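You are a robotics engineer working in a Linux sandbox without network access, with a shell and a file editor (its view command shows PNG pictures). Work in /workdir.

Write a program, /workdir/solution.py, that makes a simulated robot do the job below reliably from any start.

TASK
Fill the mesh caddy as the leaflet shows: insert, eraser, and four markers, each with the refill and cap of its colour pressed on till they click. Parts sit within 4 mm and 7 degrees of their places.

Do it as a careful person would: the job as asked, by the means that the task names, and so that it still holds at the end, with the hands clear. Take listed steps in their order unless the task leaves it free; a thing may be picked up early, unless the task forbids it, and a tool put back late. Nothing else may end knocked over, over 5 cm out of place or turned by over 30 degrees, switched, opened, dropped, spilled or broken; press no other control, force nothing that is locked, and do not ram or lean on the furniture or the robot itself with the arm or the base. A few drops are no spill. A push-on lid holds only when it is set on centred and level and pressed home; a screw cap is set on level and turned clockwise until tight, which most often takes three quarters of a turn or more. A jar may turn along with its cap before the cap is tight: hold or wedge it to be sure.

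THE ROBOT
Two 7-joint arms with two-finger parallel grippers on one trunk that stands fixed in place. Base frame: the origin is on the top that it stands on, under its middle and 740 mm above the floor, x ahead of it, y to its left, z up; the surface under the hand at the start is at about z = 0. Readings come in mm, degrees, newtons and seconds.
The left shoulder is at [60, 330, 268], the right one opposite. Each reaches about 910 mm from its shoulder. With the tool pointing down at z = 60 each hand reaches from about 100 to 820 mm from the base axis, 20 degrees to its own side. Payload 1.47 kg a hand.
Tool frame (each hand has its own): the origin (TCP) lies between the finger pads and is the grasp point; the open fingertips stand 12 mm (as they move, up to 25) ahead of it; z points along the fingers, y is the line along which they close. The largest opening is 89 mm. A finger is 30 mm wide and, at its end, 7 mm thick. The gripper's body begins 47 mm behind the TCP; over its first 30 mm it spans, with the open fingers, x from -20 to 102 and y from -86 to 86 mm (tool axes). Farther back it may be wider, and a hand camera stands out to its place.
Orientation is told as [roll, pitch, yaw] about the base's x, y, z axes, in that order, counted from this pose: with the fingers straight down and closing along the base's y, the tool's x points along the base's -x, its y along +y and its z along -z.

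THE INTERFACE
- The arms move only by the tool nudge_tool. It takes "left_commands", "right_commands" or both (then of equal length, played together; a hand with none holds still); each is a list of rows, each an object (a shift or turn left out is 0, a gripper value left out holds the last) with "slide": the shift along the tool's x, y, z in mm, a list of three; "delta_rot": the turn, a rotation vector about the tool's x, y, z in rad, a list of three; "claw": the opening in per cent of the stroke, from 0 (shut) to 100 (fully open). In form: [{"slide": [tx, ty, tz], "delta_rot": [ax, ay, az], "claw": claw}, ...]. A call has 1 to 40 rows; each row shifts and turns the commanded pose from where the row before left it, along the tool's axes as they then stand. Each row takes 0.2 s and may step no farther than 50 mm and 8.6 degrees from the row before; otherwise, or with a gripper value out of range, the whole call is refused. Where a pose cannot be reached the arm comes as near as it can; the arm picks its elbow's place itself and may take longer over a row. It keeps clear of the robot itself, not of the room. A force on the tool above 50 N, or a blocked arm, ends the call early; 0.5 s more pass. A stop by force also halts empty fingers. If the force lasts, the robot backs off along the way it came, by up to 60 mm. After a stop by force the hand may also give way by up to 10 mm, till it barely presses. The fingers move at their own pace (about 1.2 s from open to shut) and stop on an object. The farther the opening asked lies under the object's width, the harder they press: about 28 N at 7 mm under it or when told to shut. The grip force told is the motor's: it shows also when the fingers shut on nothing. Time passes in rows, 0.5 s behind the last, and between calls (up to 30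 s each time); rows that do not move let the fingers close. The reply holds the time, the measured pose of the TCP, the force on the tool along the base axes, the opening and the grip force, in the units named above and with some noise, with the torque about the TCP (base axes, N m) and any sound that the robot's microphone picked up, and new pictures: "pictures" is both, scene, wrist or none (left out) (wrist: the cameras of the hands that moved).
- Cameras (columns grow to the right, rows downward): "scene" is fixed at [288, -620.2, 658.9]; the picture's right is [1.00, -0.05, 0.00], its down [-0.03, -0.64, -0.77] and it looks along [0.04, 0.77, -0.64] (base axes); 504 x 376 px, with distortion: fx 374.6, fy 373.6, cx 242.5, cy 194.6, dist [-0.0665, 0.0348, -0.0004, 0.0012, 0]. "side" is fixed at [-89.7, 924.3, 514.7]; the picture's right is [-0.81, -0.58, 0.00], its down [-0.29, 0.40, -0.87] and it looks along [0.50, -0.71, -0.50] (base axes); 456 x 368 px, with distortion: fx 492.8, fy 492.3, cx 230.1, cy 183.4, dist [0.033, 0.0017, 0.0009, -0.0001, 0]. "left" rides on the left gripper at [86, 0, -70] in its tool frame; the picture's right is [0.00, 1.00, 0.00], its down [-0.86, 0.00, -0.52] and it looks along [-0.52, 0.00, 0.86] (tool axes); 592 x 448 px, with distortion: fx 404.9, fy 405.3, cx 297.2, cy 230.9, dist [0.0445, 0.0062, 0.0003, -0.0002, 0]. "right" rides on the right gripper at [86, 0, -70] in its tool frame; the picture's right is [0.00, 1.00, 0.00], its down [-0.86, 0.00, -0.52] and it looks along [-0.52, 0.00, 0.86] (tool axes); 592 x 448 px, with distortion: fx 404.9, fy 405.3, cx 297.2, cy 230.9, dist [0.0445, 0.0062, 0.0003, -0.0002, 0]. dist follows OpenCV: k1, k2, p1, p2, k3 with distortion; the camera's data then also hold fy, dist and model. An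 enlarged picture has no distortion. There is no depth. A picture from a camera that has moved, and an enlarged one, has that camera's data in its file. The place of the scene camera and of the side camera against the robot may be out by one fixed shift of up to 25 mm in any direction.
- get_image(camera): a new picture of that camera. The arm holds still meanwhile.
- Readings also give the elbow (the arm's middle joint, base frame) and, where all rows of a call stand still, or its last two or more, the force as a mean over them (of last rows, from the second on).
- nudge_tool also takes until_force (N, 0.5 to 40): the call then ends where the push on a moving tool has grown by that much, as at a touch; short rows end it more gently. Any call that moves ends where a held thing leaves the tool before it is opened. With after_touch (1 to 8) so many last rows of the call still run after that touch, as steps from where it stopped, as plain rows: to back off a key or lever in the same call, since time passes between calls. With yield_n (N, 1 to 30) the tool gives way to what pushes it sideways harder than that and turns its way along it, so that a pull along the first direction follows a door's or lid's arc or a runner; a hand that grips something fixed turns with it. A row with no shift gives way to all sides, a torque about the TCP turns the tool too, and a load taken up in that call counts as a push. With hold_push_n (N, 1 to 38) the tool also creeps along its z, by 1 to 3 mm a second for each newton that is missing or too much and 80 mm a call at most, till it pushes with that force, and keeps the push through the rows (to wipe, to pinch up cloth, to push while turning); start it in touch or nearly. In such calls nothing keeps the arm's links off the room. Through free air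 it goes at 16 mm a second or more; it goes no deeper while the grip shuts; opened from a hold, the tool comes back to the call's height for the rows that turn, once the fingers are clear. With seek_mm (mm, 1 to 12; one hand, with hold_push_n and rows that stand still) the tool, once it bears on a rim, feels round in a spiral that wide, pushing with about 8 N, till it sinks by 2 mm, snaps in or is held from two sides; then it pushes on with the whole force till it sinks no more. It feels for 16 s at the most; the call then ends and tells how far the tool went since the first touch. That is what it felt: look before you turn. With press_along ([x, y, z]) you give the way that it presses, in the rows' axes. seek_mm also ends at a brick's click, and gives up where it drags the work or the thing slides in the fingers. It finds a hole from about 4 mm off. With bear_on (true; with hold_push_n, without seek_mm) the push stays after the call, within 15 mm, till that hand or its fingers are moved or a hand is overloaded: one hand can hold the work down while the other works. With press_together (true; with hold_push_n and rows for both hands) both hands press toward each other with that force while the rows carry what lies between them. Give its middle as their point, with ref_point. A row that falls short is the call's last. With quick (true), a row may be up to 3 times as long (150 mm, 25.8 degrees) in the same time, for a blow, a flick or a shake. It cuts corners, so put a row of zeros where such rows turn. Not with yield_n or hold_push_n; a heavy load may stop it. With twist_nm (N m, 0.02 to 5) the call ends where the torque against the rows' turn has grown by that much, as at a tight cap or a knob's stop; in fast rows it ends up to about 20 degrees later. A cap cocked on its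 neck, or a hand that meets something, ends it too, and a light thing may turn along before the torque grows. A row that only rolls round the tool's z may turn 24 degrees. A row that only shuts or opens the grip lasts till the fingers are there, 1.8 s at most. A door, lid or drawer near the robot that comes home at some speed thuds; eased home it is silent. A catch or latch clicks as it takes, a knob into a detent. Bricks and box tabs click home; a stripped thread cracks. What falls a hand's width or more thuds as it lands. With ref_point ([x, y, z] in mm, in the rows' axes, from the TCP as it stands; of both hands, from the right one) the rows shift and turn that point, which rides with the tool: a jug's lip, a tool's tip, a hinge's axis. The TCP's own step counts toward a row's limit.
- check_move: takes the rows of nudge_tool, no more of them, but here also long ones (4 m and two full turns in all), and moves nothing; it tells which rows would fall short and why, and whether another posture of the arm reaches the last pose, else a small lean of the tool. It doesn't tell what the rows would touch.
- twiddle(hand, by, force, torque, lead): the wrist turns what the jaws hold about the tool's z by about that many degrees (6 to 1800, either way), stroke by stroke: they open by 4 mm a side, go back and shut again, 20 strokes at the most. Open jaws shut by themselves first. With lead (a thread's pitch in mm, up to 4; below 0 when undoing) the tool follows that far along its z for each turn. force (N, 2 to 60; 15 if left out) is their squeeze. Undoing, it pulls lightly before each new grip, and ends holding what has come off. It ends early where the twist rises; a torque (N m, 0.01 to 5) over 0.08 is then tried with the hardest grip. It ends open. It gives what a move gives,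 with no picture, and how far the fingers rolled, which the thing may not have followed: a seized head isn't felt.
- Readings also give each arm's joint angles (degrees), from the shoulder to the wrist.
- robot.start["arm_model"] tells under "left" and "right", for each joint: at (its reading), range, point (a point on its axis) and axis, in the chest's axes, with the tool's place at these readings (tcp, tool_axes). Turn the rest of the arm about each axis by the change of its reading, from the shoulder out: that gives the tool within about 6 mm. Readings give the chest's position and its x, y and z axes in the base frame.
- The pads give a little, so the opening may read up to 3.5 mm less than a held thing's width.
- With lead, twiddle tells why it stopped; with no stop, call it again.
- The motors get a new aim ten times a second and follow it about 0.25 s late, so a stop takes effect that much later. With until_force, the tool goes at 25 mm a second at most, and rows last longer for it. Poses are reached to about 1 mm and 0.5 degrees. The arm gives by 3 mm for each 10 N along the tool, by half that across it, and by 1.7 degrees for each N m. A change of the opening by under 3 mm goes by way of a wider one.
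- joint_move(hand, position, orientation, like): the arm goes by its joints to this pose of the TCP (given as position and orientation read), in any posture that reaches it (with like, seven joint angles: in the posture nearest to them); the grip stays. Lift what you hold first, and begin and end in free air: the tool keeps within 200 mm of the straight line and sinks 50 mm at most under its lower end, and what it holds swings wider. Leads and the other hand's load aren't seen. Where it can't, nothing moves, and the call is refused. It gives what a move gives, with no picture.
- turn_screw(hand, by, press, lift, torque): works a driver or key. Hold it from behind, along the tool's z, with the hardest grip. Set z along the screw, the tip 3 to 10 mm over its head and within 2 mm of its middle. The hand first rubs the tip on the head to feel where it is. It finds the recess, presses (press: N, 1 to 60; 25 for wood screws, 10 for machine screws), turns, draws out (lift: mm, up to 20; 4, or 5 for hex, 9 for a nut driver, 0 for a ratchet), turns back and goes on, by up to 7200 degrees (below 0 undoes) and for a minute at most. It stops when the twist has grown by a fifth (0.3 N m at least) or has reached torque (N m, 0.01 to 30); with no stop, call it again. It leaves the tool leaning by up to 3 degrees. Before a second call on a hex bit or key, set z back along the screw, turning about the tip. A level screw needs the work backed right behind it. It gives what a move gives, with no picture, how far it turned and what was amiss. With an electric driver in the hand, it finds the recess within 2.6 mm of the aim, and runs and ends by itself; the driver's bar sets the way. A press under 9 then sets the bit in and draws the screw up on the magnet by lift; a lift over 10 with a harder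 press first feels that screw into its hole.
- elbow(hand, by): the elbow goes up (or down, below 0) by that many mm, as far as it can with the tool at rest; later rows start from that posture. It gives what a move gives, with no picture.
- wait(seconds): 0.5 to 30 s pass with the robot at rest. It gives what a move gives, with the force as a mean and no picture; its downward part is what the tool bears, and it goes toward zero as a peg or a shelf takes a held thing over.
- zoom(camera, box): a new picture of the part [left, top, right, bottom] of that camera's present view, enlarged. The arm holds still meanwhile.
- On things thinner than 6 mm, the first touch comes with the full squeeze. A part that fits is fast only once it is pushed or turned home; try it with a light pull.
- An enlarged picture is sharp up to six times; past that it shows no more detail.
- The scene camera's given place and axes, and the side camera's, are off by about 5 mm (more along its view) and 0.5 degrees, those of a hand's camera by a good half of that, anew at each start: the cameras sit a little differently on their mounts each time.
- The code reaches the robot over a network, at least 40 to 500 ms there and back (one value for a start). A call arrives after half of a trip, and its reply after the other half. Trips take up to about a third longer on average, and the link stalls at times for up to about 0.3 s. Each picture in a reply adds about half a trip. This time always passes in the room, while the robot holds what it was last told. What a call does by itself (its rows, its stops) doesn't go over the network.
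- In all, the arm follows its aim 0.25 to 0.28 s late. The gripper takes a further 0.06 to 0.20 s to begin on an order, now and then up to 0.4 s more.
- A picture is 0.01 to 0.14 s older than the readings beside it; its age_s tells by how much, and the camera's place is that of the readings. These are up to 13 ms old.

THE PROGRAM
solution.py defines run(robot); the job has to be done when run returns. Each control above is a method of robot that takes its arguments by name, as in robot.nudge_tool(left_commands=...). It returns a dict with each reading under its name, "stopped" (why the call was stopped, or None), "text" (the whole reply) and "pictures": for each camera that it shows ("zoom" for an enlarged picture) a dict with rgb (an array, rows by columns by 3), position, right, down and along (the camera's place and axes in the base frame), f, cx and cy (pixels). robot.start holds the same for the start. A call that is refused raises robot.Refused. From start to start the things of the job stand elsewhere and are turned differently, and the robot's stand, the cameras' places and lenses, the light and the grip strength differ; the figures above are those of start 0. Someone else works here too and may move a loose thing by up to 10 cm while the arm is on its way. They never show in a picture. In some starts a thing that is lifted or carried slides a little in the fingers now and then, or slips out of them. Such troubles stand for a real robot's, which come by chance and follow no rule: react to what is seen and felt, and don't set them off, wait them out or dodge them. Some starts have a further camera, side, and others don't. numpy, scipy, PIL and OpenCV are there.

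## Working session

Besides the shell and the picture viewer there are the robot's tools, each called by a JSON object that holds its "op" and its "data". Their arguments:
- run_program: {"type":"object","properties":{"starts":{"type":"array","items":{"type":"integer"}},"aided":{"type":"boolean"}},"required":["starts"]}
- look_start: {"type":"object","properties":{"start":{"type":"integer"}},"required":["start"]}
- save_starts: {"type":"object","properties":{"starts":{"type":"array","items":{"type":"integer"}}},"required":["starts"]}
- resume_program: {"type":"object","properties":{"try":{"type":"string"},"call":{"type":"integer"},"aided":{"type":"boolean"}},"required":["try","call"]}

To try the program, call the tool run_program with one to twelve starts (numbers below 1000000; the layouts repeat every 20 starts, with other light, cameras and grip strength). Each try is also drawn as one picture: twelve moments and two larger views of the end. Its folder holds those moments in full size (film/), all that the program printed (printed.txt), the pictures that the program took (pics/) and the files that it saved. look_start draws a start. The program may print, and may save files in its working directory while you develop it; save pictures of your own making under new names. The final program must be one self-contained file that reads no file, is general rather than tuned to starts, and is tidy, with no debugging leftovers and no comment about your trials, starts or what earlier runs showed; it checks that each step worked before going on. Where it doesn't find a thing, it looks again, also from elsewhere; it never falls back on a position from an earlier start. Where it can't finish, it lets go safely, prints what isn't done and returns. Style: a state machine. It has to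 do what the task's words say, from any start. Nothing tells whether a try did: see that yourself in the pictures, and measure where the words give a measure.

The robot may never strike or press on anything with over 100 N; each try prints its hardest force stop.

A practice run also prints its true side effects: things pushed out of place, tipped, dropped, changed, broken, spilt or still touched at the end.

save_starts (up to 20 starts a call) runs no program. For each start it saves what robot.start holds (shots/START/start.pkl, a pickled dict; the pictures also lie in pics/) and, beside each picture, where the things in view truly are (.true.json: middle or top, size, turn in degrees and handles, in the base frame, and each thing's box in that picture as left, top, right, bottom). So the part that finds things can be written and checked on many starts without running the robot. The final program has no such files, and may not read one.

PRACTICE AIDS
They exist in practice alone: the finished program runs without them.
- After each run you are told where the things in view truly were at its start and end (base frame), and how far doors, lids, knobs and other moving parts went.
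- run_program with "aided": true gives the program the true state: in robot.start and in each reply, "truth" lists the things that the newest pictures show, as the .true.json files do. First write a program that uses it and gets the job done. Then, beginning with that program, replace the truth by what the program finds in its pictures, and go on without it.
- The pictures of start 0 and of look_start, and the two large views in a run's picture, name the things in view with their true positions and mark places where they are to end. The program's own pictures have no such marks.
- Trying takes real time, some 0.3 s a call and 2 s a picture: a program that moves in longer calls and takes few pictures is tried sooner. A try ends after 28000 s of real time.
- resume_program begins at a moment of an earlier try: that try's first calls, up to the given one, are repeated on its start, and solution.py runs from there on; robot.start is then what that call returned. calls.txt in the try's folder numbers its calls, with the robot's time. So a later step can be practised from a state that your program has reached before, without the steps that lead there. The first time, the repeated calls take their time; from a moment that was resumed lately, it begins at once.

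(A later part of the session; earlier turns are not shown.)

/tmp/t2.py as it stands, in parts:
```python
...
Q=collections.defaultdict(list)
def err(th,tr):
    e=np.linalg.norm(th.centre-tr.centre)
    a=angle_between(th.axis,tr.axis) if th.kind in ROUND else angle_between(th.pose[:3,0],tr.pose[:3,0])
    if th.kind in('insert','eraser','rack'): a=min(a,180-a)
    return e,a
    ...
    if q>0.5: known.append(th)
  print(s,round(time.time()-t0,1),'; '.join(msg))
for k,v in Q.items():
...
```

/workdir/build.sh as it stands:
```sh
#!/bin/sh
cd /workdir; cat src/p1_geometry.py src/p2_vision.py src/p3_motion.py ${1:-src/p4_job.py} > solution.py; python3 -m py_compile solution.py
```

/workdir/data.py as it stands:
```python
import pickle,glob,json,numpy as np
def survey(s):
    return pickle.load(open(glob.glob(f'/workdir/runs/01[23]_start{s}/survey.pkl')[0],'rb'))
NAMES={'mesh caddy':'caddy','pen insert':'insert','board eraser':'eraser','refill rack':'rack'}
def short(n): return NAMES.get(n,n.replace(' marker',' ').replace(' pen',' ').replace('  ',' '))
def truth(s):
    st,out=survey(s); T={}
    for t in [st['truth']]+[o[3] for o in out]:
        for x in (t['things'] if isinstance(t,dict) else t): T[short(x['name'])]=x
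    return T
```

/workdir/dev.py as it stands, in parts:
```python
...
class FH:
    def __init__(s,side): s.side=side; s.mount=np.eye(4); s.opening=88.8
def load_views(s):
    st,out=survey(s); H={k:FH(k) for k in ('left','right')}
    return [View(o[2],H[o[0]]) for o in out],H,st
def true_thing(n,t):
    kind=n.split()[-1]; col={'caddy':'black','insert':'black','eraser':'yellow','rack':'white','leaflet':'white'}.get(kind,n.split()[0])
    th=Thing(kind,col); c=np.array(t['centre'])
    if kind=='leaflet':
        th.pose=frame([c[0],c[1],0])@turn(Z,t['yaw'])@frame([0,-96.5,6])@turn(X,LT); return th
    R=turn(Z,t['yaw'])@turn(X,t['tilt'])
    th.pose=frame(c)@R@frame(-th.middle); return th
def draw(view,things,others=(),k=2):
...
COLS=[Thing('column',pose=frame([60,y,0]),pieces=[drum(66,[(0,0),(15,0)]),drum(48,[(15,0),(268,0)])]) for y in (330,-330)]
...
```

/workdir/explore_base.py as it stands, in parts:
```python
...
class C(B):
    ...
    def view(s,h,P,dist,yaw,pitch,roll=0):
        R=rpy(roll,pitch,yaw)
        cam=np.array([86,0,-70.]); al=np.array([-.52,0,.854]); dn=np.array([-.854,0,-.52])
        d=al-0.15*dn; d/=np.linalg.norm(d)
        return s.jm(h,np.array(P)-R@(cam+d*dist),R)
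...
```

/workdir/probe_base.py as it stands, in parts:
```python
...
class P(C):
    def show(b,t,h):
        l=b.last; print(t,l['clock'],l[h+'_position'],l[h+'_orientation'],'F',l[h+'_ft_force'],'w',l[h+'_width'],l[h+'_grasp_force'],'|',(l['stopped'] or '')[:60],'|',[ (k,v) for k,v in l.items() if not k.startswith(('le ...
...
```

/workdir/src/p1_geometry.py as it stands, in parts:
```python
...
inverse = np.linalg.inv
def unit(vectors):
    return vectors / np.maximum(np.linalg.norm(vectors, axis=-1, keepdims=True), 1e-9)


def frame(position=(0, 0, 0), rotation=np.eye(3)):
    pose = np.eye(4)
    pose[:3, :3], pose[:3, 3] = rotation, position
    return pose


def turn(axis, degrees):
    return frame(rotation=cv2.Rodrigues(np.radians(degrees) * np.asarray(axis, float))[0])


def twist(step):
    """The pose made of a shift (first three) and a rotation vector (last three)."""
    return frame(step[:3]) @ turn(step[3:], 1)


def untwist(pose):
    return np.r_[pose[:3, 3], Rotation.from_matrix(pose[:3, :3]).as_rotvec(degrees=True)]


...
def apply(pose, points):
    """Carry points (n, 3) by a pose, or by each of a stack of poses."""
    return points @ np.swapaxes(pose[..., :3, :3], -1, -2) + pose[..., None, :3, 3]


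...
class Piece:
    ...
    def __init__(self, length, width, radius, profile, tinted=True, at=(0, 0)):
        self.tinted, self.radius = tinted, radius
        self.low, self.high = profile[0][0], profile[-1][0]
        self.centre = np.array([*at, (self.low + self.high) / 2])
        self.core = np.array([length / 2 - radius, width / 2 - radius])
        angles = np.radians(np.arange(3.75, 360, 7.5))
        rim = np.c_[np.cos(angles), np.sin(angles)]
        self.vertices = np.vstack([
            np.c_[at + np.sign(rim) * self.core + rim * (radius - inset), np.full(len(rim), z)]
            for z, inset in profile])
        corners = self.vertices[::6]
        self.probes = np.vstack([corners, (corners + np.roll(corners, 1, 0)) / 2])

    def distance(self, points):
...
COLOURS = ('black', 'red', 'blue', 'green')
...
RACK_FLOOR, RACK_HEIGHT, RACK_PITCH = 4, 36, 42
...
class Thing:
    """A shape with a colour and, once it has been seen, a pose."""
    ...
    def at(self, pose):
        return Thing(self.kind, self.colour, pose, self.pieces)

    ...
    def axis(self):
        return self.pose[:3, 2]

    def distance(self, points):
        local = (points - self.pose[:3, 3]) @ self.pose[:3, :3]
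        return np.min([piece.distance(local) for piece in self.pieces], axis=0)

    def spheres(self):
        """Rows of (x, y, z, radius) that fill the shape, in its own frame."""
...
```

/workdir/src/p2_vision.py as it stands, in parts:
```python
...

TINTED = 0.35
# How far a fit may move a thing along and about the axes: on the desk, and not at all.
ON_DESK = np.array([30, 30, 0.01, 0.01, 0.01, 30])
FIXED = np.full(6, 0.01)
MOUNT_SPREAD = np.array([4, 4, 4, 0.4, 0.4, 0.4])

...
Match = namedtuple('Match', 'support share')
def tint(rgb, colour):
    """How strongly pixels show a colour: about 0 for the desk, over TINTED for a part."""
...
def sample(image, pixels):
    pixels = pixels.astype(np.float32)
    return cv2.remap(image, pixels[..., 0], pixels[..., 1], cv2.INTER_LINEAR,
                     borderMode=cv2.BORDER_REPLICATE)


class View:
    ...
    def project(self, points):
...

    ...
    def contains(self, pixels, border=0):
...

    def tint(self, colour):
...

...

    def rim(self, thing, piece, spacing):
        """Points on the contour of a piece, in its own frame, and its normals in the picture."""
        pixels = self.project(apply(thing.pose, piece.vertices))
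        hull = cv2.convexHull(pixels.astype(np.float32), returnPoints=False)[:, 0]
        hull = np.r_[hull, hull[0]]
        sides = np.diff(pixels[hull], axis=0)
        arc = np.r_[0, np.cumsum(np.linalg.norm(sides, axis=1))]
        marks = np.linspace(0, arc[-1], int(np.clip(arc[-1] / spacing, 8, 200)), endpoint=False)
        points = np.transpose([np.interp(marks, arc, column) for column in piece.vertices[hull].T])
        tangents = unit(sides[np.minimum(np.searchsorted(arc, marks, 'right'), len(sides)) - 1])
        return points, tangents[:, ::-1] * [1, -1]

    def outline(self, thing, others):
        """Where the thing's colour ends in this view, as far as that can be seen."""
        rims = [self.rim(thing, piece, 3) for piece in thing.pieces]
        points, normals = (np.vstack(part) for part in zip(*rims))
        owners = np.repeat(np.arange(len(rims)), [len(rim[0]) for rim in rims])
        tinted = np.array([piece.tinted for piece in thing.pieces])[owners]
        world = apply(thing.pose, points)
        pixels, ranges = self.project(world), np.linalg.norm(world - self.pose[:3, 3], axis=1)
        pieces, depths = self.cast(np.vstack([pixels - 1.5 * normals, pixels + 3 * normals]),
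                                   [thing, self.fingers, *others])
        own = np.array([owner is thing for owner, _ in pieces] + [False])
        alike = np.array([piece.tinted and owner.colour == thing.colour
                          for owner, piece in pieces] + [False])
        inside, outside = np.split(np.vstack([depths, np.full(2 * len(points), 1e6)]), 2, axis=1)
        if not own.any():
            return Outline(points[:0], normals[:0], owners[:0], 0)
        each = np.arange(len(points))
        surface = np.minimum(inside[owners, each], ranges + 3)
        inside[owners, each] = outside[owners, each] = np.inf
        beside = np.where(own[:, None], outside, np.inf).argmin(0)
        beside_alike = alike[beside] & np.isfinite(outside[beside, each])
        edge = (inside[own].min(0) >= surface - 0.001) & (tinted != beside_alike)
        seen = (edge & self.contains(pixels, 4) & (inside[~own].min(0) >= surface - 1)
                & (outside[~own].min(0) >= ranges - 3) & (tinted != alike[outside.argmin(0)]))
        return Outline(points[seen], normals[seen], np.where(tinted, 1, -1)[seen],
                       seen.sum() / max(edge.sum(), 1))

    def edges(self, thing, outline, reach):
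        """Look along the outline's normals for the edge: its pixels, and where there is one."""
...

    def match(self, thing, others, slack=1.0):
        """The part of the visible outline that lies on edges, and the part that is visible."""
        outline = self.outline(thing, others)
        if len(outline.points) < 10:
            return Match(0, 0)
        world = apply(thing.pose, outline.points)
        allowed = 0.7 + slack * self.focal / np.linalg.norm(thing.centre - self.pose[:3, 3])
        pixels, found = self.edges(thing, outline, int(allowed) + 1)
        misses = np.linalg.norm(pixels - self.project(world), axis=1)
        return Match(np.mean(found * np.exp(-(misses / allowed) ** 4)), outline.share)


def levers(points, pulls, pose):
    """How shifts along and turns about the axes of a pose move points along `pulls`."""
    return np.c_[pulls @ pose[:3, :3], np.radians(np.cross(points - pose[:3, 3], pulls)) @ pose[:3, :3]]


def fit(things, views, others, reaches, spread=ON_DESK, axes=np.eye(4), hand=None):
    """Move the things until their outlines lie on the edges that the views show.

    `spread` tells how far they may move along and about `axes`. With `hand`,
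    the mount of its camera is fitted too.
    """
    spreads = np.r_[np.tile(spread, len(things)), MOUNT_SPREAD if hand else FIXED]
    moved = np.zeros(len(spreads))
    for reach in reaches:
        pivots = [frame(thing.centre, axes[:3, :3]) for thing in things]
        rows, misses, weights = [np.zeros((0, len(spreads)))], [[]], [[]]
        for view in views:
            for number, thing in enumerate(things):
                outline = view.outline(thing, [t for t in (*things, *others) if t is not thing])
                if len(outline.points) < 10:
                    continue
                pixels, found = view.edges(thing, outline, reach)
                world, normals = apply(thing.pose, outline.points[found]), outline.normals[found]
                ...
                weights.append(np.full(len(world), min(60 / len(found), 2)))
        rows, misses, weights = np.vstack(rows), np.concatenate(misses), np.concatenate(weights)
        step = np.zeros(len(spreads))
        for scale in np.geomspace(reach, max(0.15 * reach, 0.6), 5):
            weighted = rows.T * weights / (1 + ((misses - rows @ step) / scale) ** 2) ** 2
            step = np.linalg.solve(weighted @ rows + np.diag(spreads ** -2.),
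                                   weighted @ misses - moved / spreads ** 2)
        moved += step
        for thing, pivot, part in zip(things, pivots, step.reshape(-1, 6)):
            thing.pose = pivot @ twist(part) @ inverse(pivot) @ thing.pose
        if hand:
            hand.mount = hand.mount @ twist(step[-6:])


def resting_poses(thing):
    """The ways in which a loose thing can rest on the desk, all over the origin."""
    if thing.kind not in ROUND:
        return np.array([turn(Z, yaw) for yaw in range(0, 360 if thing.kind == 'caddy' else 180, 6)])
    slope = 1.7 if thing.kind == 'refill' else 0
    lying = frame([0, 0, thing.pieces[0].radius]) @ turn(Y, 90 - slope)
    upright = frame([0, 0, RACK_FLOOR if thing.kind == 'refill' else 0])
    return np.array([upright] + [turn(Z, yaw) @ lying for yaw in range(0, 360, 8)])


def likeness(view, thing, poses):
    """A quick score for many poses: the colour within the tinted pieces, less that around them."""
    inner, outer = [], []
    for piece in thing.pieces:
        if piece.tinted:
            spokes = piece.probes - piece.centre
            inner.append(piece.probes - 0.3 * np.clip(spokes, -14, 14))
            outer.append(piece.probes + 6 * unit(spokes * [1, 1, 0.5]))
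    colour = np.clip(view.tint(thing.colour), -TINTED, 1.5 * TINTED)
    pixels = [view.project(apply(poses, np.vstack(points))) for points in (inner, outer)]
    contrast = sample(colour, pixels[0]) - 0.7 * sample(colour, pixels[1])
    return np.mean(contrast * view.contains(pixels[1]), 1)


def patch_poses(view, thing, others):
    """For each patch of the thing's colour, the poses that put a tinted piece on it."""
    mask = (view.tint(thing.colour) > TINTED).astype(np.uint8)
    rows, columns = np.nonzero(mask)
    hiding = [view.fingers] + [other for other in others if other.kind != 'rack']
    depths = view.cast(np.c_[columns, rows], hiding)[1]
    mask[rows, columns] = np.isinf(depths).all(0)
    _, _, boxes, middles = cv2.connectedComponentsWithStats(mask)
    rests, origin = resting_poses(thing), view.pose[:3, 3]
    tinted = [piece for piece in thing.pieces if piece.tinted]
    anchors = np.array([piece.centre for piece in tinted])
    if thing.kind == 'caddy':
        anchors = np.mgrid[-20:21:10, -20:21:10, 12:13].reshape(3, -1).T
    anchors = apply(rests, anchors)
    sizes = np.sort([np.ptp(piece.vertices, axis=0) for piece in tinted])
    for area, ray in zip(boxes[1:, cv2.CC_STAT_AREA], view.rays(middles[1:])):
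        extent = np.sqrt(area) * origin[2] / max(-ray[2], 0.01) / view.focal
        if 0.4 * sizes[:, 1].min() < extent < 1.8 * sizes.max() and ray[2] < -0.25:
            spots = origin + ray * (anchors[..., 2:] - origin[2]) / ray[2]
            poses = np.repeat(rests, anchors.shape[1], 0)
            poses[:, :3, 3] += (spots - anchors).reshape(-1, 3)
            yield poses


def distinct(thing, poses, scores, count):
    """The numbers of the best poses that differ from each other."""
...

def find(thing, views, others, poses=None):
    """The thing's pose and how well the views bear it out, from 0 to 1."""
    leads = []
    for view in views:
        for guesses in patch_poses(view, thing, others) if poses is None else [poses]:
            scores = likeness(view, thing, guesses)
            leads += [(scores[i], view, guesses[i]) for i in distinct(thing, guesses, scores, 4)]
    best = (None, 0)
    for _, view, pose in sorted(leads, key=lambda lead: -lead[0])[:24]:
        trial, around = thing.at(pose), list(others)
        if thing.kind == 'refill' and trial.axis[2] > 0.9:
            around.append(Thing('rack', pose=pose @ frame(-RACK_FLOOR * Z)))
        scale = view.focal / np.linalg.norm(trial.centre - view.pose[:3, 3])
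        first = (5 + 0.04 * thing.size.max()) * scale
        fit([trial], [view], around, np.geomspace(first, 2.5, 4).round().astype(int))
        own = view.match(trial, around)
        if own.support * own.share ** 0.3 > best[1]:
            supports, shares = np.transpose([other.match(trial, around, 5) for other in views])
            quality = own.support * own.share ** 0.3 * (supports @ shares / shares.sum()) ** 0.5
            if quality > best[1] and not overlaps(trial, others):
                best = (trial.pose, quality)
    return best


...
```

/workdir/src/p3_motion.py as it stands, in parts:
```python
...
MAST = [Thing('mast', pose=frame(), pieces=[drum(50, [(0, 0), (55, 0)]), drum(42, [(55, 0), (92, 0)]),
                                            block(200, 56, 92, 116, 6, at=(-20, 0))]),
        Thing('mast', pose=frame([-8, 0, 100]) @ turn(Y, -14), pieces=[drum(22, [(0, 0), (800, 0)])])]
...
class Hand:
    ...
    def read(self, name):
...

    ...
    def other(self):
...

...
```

```bash
cd /workdir && cat > /tmp/t3.py <<'E'
exec(open('/workdir/dev.py').read())
def crop(view,th,others,px=300,k=None):
    p=view.project(apply(th.pose,th.vertices)); c=(p.min(0)+p.max(0))/2; r=np.ptp(p,axis=0).max()/2+12
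    k=px/(2*r); im=draw(view,[th],others,k=k)
    return cv2.getRectSubPix(im,(px,px),tuple(map(float,(c+.5)*k)))
ims=[]
for s,n in ((8,'caddy'),(10,'caddy'),(8,'black barrel'),(19,'black barrel'),(17,'blue barrel'),(14,'green refill'),(6,'red refill'),(4,'black refill')):
  V,H,st=load_views(s); T=truth(s); V=[V[i] for i in (0,1,2,3,6,7,8,9)]
  tr={n:true_thing(n,t) for n,t in T.items() if 'box' not in n}
  th=tr[n]; oth=[t for t in tr.values() if t is not th]+MAST+COLS
  sh=[v.match(th,oth).share for v in V]; row=[]
  for i in np.argsort(sh)[::-1][:3]:
    t=th.at(th.pose); fit([t],[V[i]],oth,[8,5,3,3]); m=V[i].match(t,oth)
    im=crop(V[i],t,oth); cv2.putText(im,f'{s} v{i} {m.support:.2f} {m.share:.2f}',(3,14),0,.5,(0,255,255)); row.append(im)
  ims.append(np.hstack(row))
cv2.imwrite('/workdir/v/o.png',np.vstack([np.hstack(ims[i:i+2]) for i in range(0,8,2)]))
E
python3 /tmp/t3.py; sed -n '/^def crop/,/getRectSubPix/p' /tmp/t3.py >> dev.py
```

```text
(no output)
```

View /workdir/v/o.png

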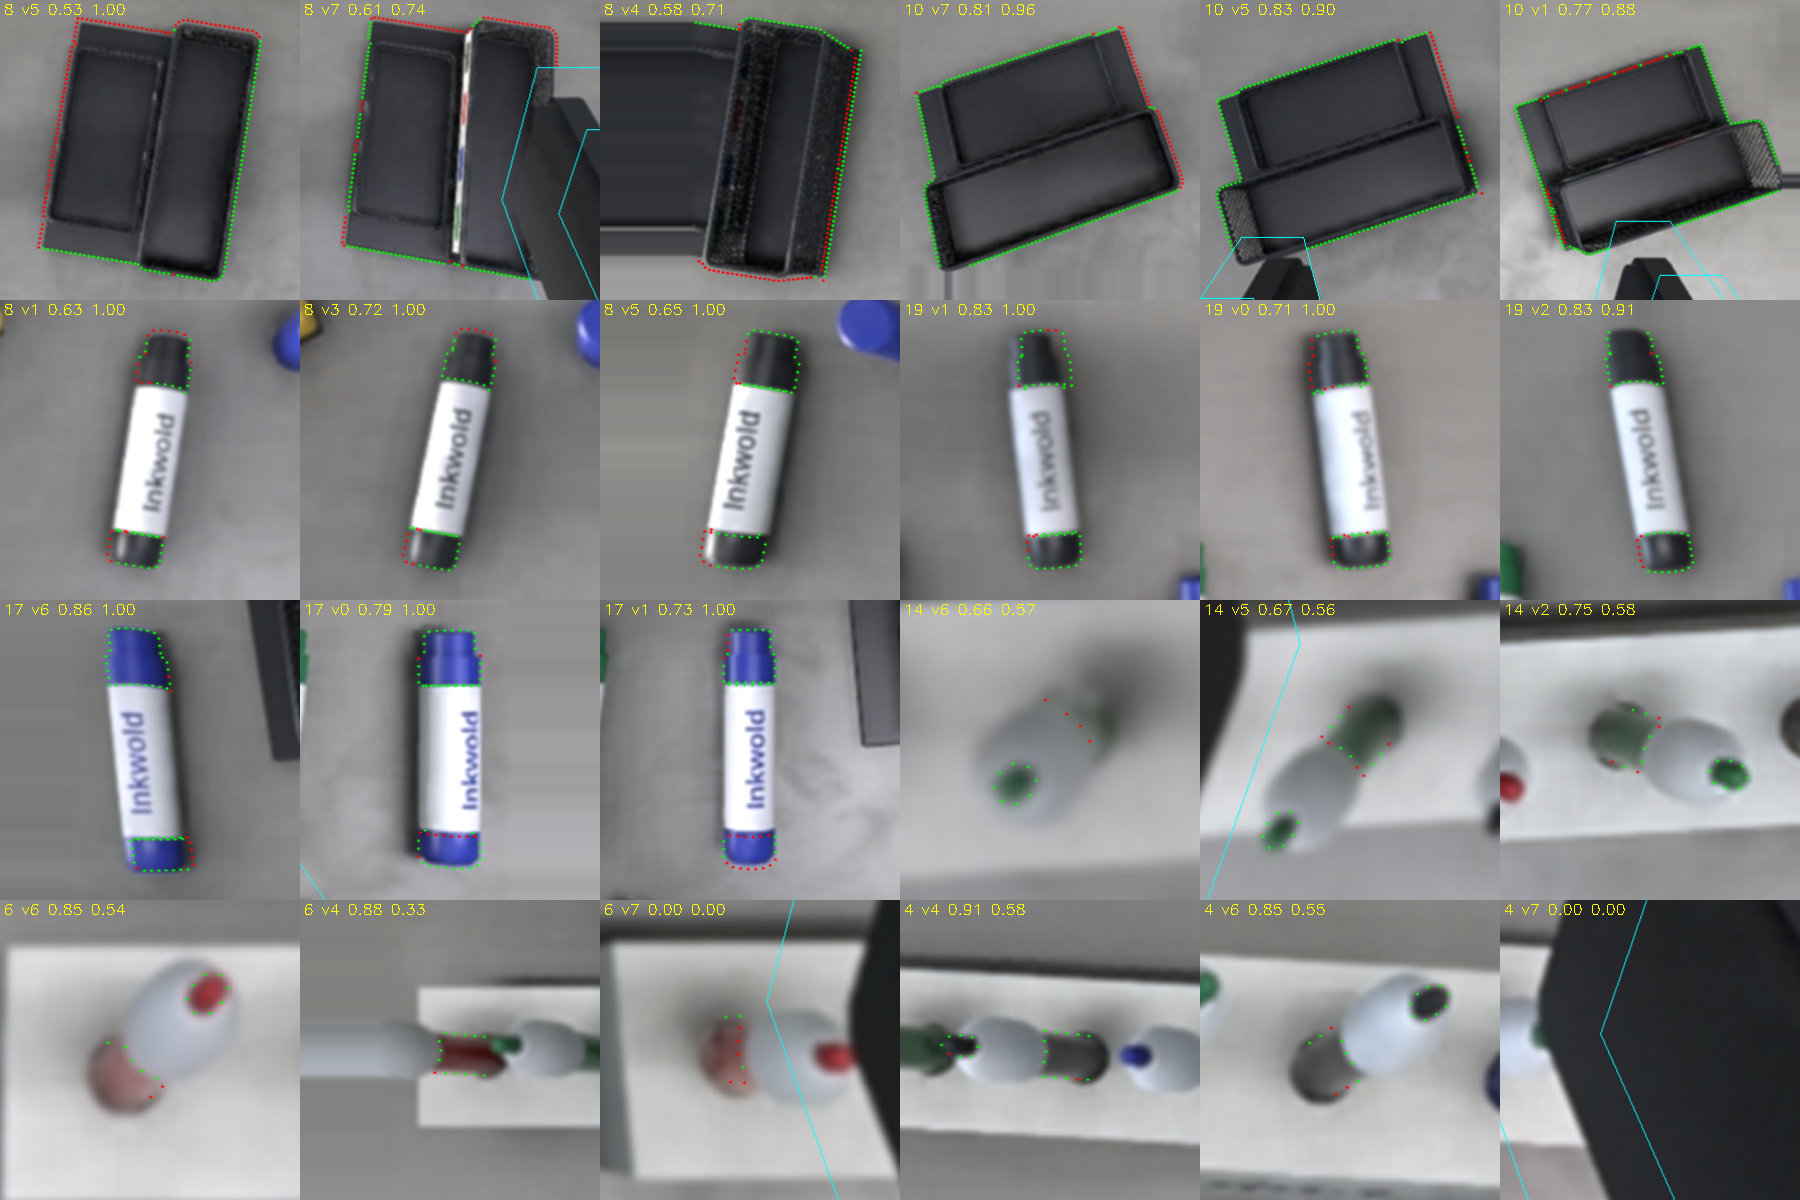

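```bash
cd /workdir && cat > /tmp/t1.py <<'E'
exec(open('/workdir/dev.py').read())
MOUNT_SPREAD=np.array([4,4,8,.5,.5,.5])
M={}
for s in range(20):
  V,H,st=load_views(s); T=truth(s)
  th=[true_thing(n,t) for n,t in T.items() if 'box' not in n]
  print(s,end=' ')
  for side in H:
    vs=[v for v in V if v.hand is H[side]]
    K=('cap','insert','eraser','barrel','caddy')
    fit([t for t in th if t.kind in K],vs,[t for t in th if t.kind not in K]+MAST+COLS,[12,8,5,3,3,3],spread=np.array([.3,.3,.01,.01,.01,.4]),hand=H[side]); print(untwist(H[side].mount).round(1),end=' ')
    M[s,side]=H[side].mount
  print(T['caddy']['size'],T['caddy']['foot_top_z'],T['red barrel']['size'])
pickle.dump(M,open('/workdir/mounts.pkl','wb'))
E
python3 /tmp/t1.py
```

```text
0 [ 2.5  2.9  4.4 -0.1 -0.   0.3] [ 1.3  0.2  4.7 -0.2  0.3  0.4] [160.0, 123.0, 44.0] [0.0, 44.0] [21.0, 21.0, 95.0]
1 [-2.4  0.4 -0.7  0.2 -0.1 -0.1] [-0.6  0.5  0.   0.3 -0.  -0.2] [160.0, 123.0, 44.0] [0.0, 44.0] [21.0, 21.0, 95.0]
2 [ 0.1  0.1  1.4  0.1  0.1 -0.2] [ 1.1  0.6 -1.2 -0.1  0.1 -0.1] [160.0, 123.0, 44.0] [0.0, 44.0] [21.0, 21.0, 95.0]
3 [ 0.5 -1.3 -4.1 -0.1  0.3 -0.1] [ 1.9 -1.9 -1.3 -0.2 -0.   0.2] [160.0, 123.0, 44.0] [0.0, 44.0] [21.0, 21.0, 95.0]
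4 [-3.7  0.6 -0.8 -0.2 -0.1 -0.2] [-2.2  0.7  1.1 -0.  -0.3 -0.2] [160.0, 123.0, 44.0] [0.0, 44.0] [21.0, 21.0, 95.0]
5 [ 0.2  2.3  4.6  0.2 -0.1  0.2] [-1.2 -0.5  3.6 -0.1 -0.1  0.3] [160.0, 123.0, 44.0] [0.0, 44.0] [21.0, 21.0, 95.0]
6 [ 1.6  1.5 -5.7  0.2  0.2 -0. ] [ 0.3  0.9  1.6  0.3 -0.2 -0. ] [160.0, 123.0, 44.0] [0.0, 44.0] [21.0, 21.0, 95.0]
7 [-1.9  0.5  1.9 -0.5  0.3  0.2] [-2.7  0.1  0.6 -0.3  0.2  0.1] [160.0, 123.0, 44.0] [0.0, 44.0] [21.0, 21.0, 95.0]
8 [-1.7  1.5 -7.8  0.1 -0.2 -0.2] [-0.4 -1.8 -6.5 -0.1 -0.   0.2] [160.0, 123.0, 44.0] [0.0, 44.0] [21.0, 21.0, 95.0]
9 [ 0.9  2.3 -3.3 -0.1 -0.3  0.1] [-3.1  1.7 -3.   0.2  0.2 -0.1] [160.0, 123.0, 44.0] [0.0, 44.0] [21.0, 21.0, 95.0]
10 [ 0.8 -2.3  3.3 -0.   0.1 -0.1] [-0.  -0.6 -4.8 -0.3 -0.2 -0.3] [160.0, 123.0, 44.0] [0.0, 44.0] [21.0, 21.0, 95.0]
11 [-2.8 -1.9  3.2  0.  -0.2  0.1] [ 1.4  2.2  2.8 -0.2  0.2  0.1] [160.0, 123.0, 44.0] [0.0, 44.0] [21.0, 21.0, 95.0]
12 [ 2.8 -0.8  0.3 -0.1 -0.3 -0.2] [-0.5 -0.2  3.2 -0.   0.1 -0.2] [160.0, 123.0, 44.0] [0.0, 44.0] [21.0, 21.0, 95.0]
13 [ 1.3  1.5 -0.5  0.2 -0.3  0.1] [-0.3 -2.8  0.7 -0.4 -0.3 -0.1] [160.0, 123.0, 44.0] [0.0, 44.0] [21.0, 21.0, 95.0]
14 [ 2.4  1.4  4.5 -0.1  0.4 -0.2] [ 1.2  2.9  4.2  0.1 -0.2  0.2] [160.0, 123.0, 44.0] [0.0, 44.0] [21.0, 21.0, 95.0]
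15 [-0.5  0.6 -1.3 -0.4  0.1  0. ] [-3.6  1.3 -0.4 -0.2  0.2  0. ] [160.0, 123.0, 44.0] [0.0, 44.0] [21.0, 21.0, 95.0]
16 [ 2.6  2.4  2.4 -0.2 -0.2 -0.1] [ 1.8 -1.2  1.8  0.3 -0.2 -0. ] [160.0, 123.0, 44.0] [0.0, 44.0] [21.0, 21.0, 95.0]
17 [ 1.2 -1.7 -7.6  0.1 -0.3  0.3] [ 0.7 -0.8  3.5 -0.4  0.2 -0.2] [160.0, 123.0, 44.0] [0.0, 44.0] [21.0, 21.0, 95.0]
18 [-4.6  2.   3.   0.1  0.1 -0.1] [ 0.2  2.  -1.9 -0.2 -0.1 -0.2] [160.0, 123.0, 44.0] [0.0, 44.0] [21.0, 21.0, 95.0]
19 [ 1.7  1.4 -3.  -0.4  0.2 -0.1] [-1.1 -1.8  7.9 -0.1 -0.2 -0.2] [160.0, 123.0, 44.0] [0.0, 44.0] [21.0, 21.0, 95.0]
```

```bash
cd /workdir
python3 - <<'E'
s=open('src/p2_vision.py').read()
s=s.replace("MOUNT_SPREAD = np.array([4, 4, 4, 0.4, 0.4, 0.4])","MOUNT_SPREAD = np.array([3, 3, 6, 0.35, 0.35, 0.35])")
a=s.index("    def match(self"); b=s.index("def levers(")
s=s[:a]+'''    def match(self, thing, others, allowed=2.5):
        """The part of the visible outline that lies on edges, and the part that is visible."""
        outline = self.outline(thing, others)
        if len(outline.points) < 10:
            return Match(0, 0)
        pixels, found = self.edges(thing, outline, int(allowed) + 1)
        misses = np.linalg.norm(pixels - self.project(apply(thing.pose, outline.points)), axis=1)
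        return Match(np.mean(found * np.exp(-(misses / allowed) ** 4)), outline.share)

    def reaches(self, thing, doubt):
        """How many pixels to search in each round of a fit that starts `doubt` mm off."""
        scale = self.focal / np.linalg.norm(thing.centre - self.pose[:3, 3])
        return np.geomspace(max(doubt * scale, 4), 3, 4).round().astype(int).tolist() + [3]


'''+s[b:]
s=s.replace('''def fit(things, views, others, reaches, spread=ON_DESK, axes=np.eye(4), hand=None):
    """Move the things until their outlines lie on the edges that the views show.

    `spread` tells how far they may move along and about `axes`. With `hand`,
    the mount of its camera is fitted too.
    """''','''def fit(things, views, others, reaches, spread=ON_DESK, pivot=None, hand=None):
    """Move the things until their outlines lie on the edges that the views show.

    `spread` tells how far they may move along and about the axes of the base,
    or those of `pivot`. With `hand`, the mount of its camera is fitted too.
    """''')
s=s.replace("    moved = np.zeros(len(spreads))\n","    moved = np.r_[np.zeros(6 * len(things)), untwist(hand.mount) if hand else np.zeros(6)]\n")
s=s.replace("pivots = [frame(thing.centre, axes[:3, :3]) for thing in things]","pivots = [frame(thing.centre) if pivot is None else pivot for thing in things]")
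s=s.replace('''        for thing, pivot, part in zip(things, pivots, step.reshape(-1, 6)):
            thing.pose = pivot @ twist(part) @ inverse(pivot) @ thing.pose''','''        for thing, about, part in zip(things, pivots, step.reshape(-1, 6)):
            thing.pose = about @ twist(part) @ inverse(about) @ thing.pose''')
a=s.index("def find(")
s=s[:a]+'''def find(thing, views, others, hints=(), company=()):
    """The thing's pose and how well the views bear it out, from 0 to 1.

    `hints` are poses to try first; `company` are things, posed in the thing's
    frame, that go with it.
    """
    best = (None, 0)
    for by_patches in (False, True):
        if best[1] > FOUND or (thing.colour == 'white' if by_patches else not len(hints)):
            continue
        leads = []
        for view in views:
            for guesses in patch_poses(view, thing, others) if by_patches else [hints]:
                scores = likeness(view, thing, guesses)
                leads += [(scores[i], view, guesses[i]) for i in distinct(thing, guesses, scores, 4)]
        for _, view, pose in sorted(leads, key=lambda lead: -lead[0])[:24]:
            trial = thing.at(pose)
            around = [*others, *(other.at(pose @ other.pose) for other in company)]
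            if thing.kind == 'refill' and trial.upright:
                around.append(Thing('rack', pose=pose @ frame(-RACK_FLOOR * Z)))
            fit([trial], [view], around, view.reaches(trial, min(5 + 0.04 * thing.size.max(), 14)))
            own = view.match(trial, around).support
            if own > best[1] and not overlaps(trial, others):
                supports, shares = np.transpose([other.match(trial, around, 7) for other in views])
                seen = min(shares.sum() / 0.5, 1)
                best = max(best, (trial.pose, seen * own * (supports @ shares / shares.sum())),
                           key=lambda result: result[1])
    return best


def overlaps(thing, others):
    return any(other.distance(thing.centre) < 0 for other in others)


def leaflet_poses():
    """Where a leaflet may lean at the back of the desk, facing the robot."""
    return np.array([frame([x, y, 6]) @ turn(Z, yaw) @ turn(X, 60) for x in range(420, 640, 8)
                     for y in range(-320, 321, 16) for yaw in range(-104, -75, 4)])


def rack_poses(refill):
    """Where the rack may be, given one refill that stands in it."""
    return np.array([frame(refill.centre * [1, 1, 0]) @ turn(Z, yaw) @ frame(slot * RACK_PITCH * X)
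                     for slot in (0.5, 1.5) for yaw in range(0, 360, 3)])


def slot_poses(rack):
    return np.array([rack.pose @ frame([slot * RACK_PITCH, 0, RACK_FLOOR])
                     for slot in (-1.5, -0.5, 0.5, 1.5)])


def poses_around(pose):
    """The pose, shifted over the desk by up to a hand's width and turned a little."""
    shifts = np.mgrid[-112:113:7, -112:113:7, :1].reshape(3, -1).T
    poses = np.repeat([turn(Z, yaw) @ frame(rotation=pose[:3, :3]) for yaw in range(-42, 43, 6)],
                      len(shifts), 0)
    poses[:, :3, 3] = pose[:3, 3] + np.tile(shifts, (len(poses) // len(shifts), 1))
    return poses
'''
s=s.replace("TINTED = 0.35\n","TINTED, FOUND = 0.35, 0.5\n")
s=s.replace("    return np.array([upright] + [turn(Z, yaw) @ lying","    return np.array([upright] + [turn(Z, yaw) @ lying")
open('src/p2_vision.py','w').write(s)
s=open('src/p1_geometry.py').read()
s=s.replace('''        return self.pose[:3, 2]

''','''        return self.pose[:3, 2]

    @property
    def upright(self):
        return self.axis[2] > 0.9

''')
open('src/p1_geometry.py','w').write(s)
s=open('/tmp/t2.py').read()
a=s.index("  order="); b=s.index("  print(s,round")
s=s[:a]+'''  order=[('leaflet','white'),('caddy','black'),('insert','black'),('eraser','yellow')]+[(k,c) for k in('cap','barrel') for c in COLOURS]+[('refill','red'),('rack','white')]+[('refill',c) for c in ('green','blue','black')]
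  ths=[Thing(k,c) for k,c in order]
  for rnd in (0,1):
   for th in ths:
    if th.pose is not None: continue
    k=th.kind; t1=time.time(); rack=[t for t in known if t.kind=='rack']; refs=[r for r in known if r.kind=='refill']
    poses=leaflet_poses() if k=='leaflet' else rack_poses(refs[0]) if k=='rack' and refs else slot_poses(rack[0]) if k=='refill' and rack else ()
    pose,q=find(th,V,known,poses)
    e=err(th.at(pose),tr[th.name]) if pose is not None and th.name in tr else (99,99)
    bad=e[0]>11 or e[1]>8
    Q[k].append((q,bad,time.time()-t1))
    if bad or q<0.6: msg.append(f'{th.name} q={q:.2f} e={e[0]:.0f},{e[1]:.0f}')
    if q>FOUND: th.pose=pose; known.append(th)
'''+s[b:]
s=s.replace("(0,1,2,3,6,7,8,9)","(0,1,2,6,7,8)")
open('/tmp/t2.py','w').write(s)
E
export OMP_NUM_THREADS=1 OPENBLAS_NUM_THREADS=1; python3 /tmp/t2.py 0 1 2 3 4 5 6 7 8 9 > /tmp/a.txt 2>&1 & OMP_NUM_THREADS=1 python3 /tmp/t2.py 10 11 12 13 14 15 16 17 18 19 > /tmp/b.txt 2>&1; wait; tail -n 22 /tmp/a.txt /tmp/b.txt
```

```text
==> /tmp/a.txt <==
0 8.1 green refill q=0.58 e=5,0; black refill q=0.58 e=5,0
1 7.9 
2 7.7 
3 7.4 
4 7.4 
5 8.0 
6 9.3 leaflet q=0.36 e=20,7; leaflet q=0.36 e=20,7
7 7.7 
8 7.7 caddy q=0.80 e=3,179; black barrel q=0.61 e=54,96
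9 8.1 
leaflet good q [0.8  0.8  0.89] bad [0.36 0.36] t 0.67
caddy good q [0.86 0.89 0.96] bad [0.8] t 1.24
insert good q [0.96 0.99 1.  ] bad [] t 0.89
eraser good q [0.89 0.92 0.97] bad [] t 0.16
cap good q [0.93 0.97 1.  ] bad [] t 0.33
barrel good q [0.77 0.83 0.94] bad [0.61] t 0.51
refill good q [0.58 0.64 0.83] bad [] t 0.28
rack good q [0.87 0.93 0.97] bad [] t 0.4

==> /tmp/b.txt <==
10 8.7 leaflet q=0.42 e=87,0; leaflet q=0.42 e=87,0
11 7.9 
12 7.6 
13 7.8 
14 8.2 green refill q=0.56 e=1,0
15 7.9 
16 10.2 leaflet q=0.22 e=24,1; black cap q=0.43 e=353,0; leaflet q=0.22 e=24,1; black cap q=0.51 e=218,90
17 8.2 
18 9.0 leaflet q=0.50 e=102,1; leaflet q=0.50 e=102,1
19 8.0 green refill q=0.50 e=2,0; blue refill q=0.60 e=6,0; black refill q=0.58 e=5,0
leaflet good q [0.61 0.67 0.87] bad [0.42 0.42 0.22 0.22 0.5  0.5 ] t 0.7
caddy good q [0.79 0.83 0.9 ] bad [] t 1.25
insert good q [0.88 0.97 1.  ] bad [] t 0.87
eraser good q [0.8  0.93 0.97] bad [] t 0.21
cap good q [0.84 0.9  0.99] bad [0.43 0.51] t 0.36
barrel good q [0.63 0.74 0.91] bad [] t 0.52
refill good q [0.5  0.61 0.77] bad [] t 0.28
rack good q [0.87 0.88 0.95] bad [] t 0.4
```

```bash
cd /workdir && python3 - <<'E'
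s=open('src/p1_geometry.py').read()
s=s.replace('''        corners = self.vertices[::6]
        self.probes = np.vstack([corners, (corners + np.roll(corners, 1, 0)) / 2])
''','')
open('src/p1_geometry.py','w').write(s)
s=open('src/p2_vision.py').read()
s=s.replace("np.clip(arc[-1] / spacing, 8, 200)","np.clip(arc[-1] / 3, 16, 200)").replace("def rim(self, thing, piece, spacing)","def rim(self, thing, piece)").replace("self.rim(thing, piece, 3)","self.rim(thing, piece)")
s=s.replace("allowed=2.5","allowed=1.8")
a=s.index("def likeness("); b=s.index("def patch_poses(")
s=s[:a]+'''def likeness(view, thing, poses):
    """A quick score for many poses: the colour within the tinted pieces, less that around them."""
    inner, outer = [], []
    for piece in thing.pieces:
        if piece.tinted:
            probes = piece.vertices[::6]
            if piece.core.any():
                corners = piece.vertices[6::12].reshape(-1, 4, 3)[[0, -1]]
                probes = np.linspace(corners, np.roll(corners, 1, 1), 8)[:-1].reshape(-1, 3)
                probes = np.unique(probes, axis=0)
            spokes = probes - piece.centre
            inner.append(probes - 0.3 * np.clip(spokes, -14, 14) - 0.03 * spokes)
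            outer.append(probes + 5 * unit(spokes * [1, 1, 0.5]) + 0.05 * spokes)
    colour = np.clip(view.tint(thing.colour), -TINTED, 1.5 * TINTED)
    pixels = [view.project(apply(poses, np.vstack(points))) for points in (inner, outer)]
    contrast = sample(colour, pixels[0]) - 0.7 * sample(colour, pixels[1])
    return np.mean(contrast * view.contains(pixels[1]), 1)


'''+s[b:]
a=s.index("def find("); b=s.index("def overlaps(")
s=s[:a]+'''def confirm(thing, view, others, doubt):
    """Fit a copy of the thing to one view, allowing for the camera's error; return it and its match."""
    trial = thing.at(thing.pose)
    if len(view.outline(trial, others).points) < 10:
        return trial, Match(0, 0)
    depth = 0.3 if view.hand.calibrated else 4
    spread = np.array([doubt, doubt, depth, 0.01, 0.01, doubt])
    fit([trial], [view], others, view.reaches(trial, doubt), spread)
    match = view.match(trial, others)
    ray = trial.centre - view.pose[:3, 3]
    trial.pose = frame(ray * (thing.centre - trial.centre)[2] / ray[2]) @ trial.pose
    return trial, match


def find(thing, views, others, hints=(), company=()):
    """The thing's pose and how well the views bear it out, from 0 to 1.

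    `hints` are poses to try first; `company` are things, posed in the thing's
    frame, that go with it.
    """
    def around(pose):
        rack = [Thing('rack', pose=pose @ frame(-RACK_FLOOR * Z))]
        return [*others, *(other.at(pose @ other.pose) for other in company),
                *(rack if thing.kind == 'refill' and pose[2, 2] > 0.9 else [])]

    def weigh(leads):
        best, doubt = (None, 0), min(6 + 0.04 * thing.size.max(), 14)
        for _, view, pose in sorted(leads, key=lambda lead: -lead[0])[:20]:
            trial, match = confirm(thing.at(pose), view, around(pose), doubt)
            if match.support > max(best[1] - 0.1, 0.4) and not overlaps(trial, others):
                supports, shares = np.transpose([
                    match if other is view else confirm(trial, other, around(trial.pose), doubt)[1]
                    for other in views])
                quality = supports @ shares / max(shares.sum(), 0.5)
                best = (trial.pose, quality) if quality > best[1] else best
        return best

    best = (None, 0)
    if len(hints):
        scores = np.array([likeness(view, thing, hints) for view in views])
        total = scores.sum(0)
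        best = weigh([(total[i], views[scores[:, i].argmax()], hints[i])
                      for i in distinct(thing, hints, total, 5)])
    if best[1] < FOUND and thing.colour != 'white':
        leads = []
        for view in views:
            for poses in patch_poses(view, thing, others):
                scores = likeness(view, thing, poses)
                leads += [(scores[i], view, poses[i]) for i in distinct(thing, poses, scores, 4)]
        best = weigh(leads)
    return best


'''+s[b:]
s=s.replace("TINTED, FOUND = 0.35, 0.5","TINTED, FOUND = 0.35, 0.6")
open('src/p2_vision.py','w').write(s)
s=open('dev.py').read()
s=s.replace("s.opening=88.8","s.opening=88.8; s.calibrated=False")
open('dev.py','w').write(s)
s=open('/tmp/t2.py').read()
s=s.replace("q<0.6:","q<0.7:")
open('/tmp/t2.py','w').write(s)
E
export OMP_NUM_THREADS=1 OPENBLAS_NUM_THREADS=1; python3 /tmp/t2.py 0 1 2 3 4 5 6 7 8 9 > /tmp/a.txt 2>&1 & OMP_NUM_THREADS=1 python3 /tmp/t2.py 10 11 12 13 14 15 16 17 18 19 > /tmp/b.txt 2>&1; wait; tail -n 22 /tmp/a.txt /tmp/b.txt
```

```text
==> /tmp/a.txt <==
0 9.2 
1 9.7 
2 8.4 
3 8.0 
4 8.0 black cap q=0.61 e=402,90
5 8.6 black cap q=0.63 e=18,90
6 8.9 
7 8.3 
8 8.0 
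9 8.9 
leaflet good q [0.72 0.79 0.88] bad [] t 0.51
caddy good q [0.86 0.87 0.91] bad [] t 2.02
insert good q [1. 1. 1.] bad [] t 1.13
eraser good q [0.96 0.96 0.99] bad [] t 0.21
cap good q [0.95 0.97 1.  ] bad [0.61 0.63] t 0.4
barrel good q [0.8  0.87 0.93] bad [] t 0.62
refill good q [0.81 0.86 0.93] bad [] t 0.13
rack good q [0.95 0.96 0.97] bad [] t 0.15

==> /tmp/b.txt <==
10 8.9 
11 8.5 
12 8.3 
13 8.7 
14 9.0 
15 8.9 
16 10.3 black cap q=0.46 e=353,0; black cap q=0.46 e=353,0
17 9.3 
18 8.6 
19 8.8 blue refill q=0.64 e=1,0
leaflet good q [0.84 0.84 0.94] bad [] t 0.51
caddy good q [0.87 0.88 0.92] bad [] t 1.96
insert good q [0.99 1.   1.  ] bad [] t 1.1
eraser good q [0.93 0.94 0.98] bad [] t 0.31
cap good q [0.74 0.98 1.  ] bad [0.46 0.46] t 0.44
barrel good q [0.75 0.88 0.93] bad [] t 0.64
refill good q [0.64 0.83 0.92] bad [] t 0.14
rack good q [0.93 0.93 0.98] bad [] t 0.15
```

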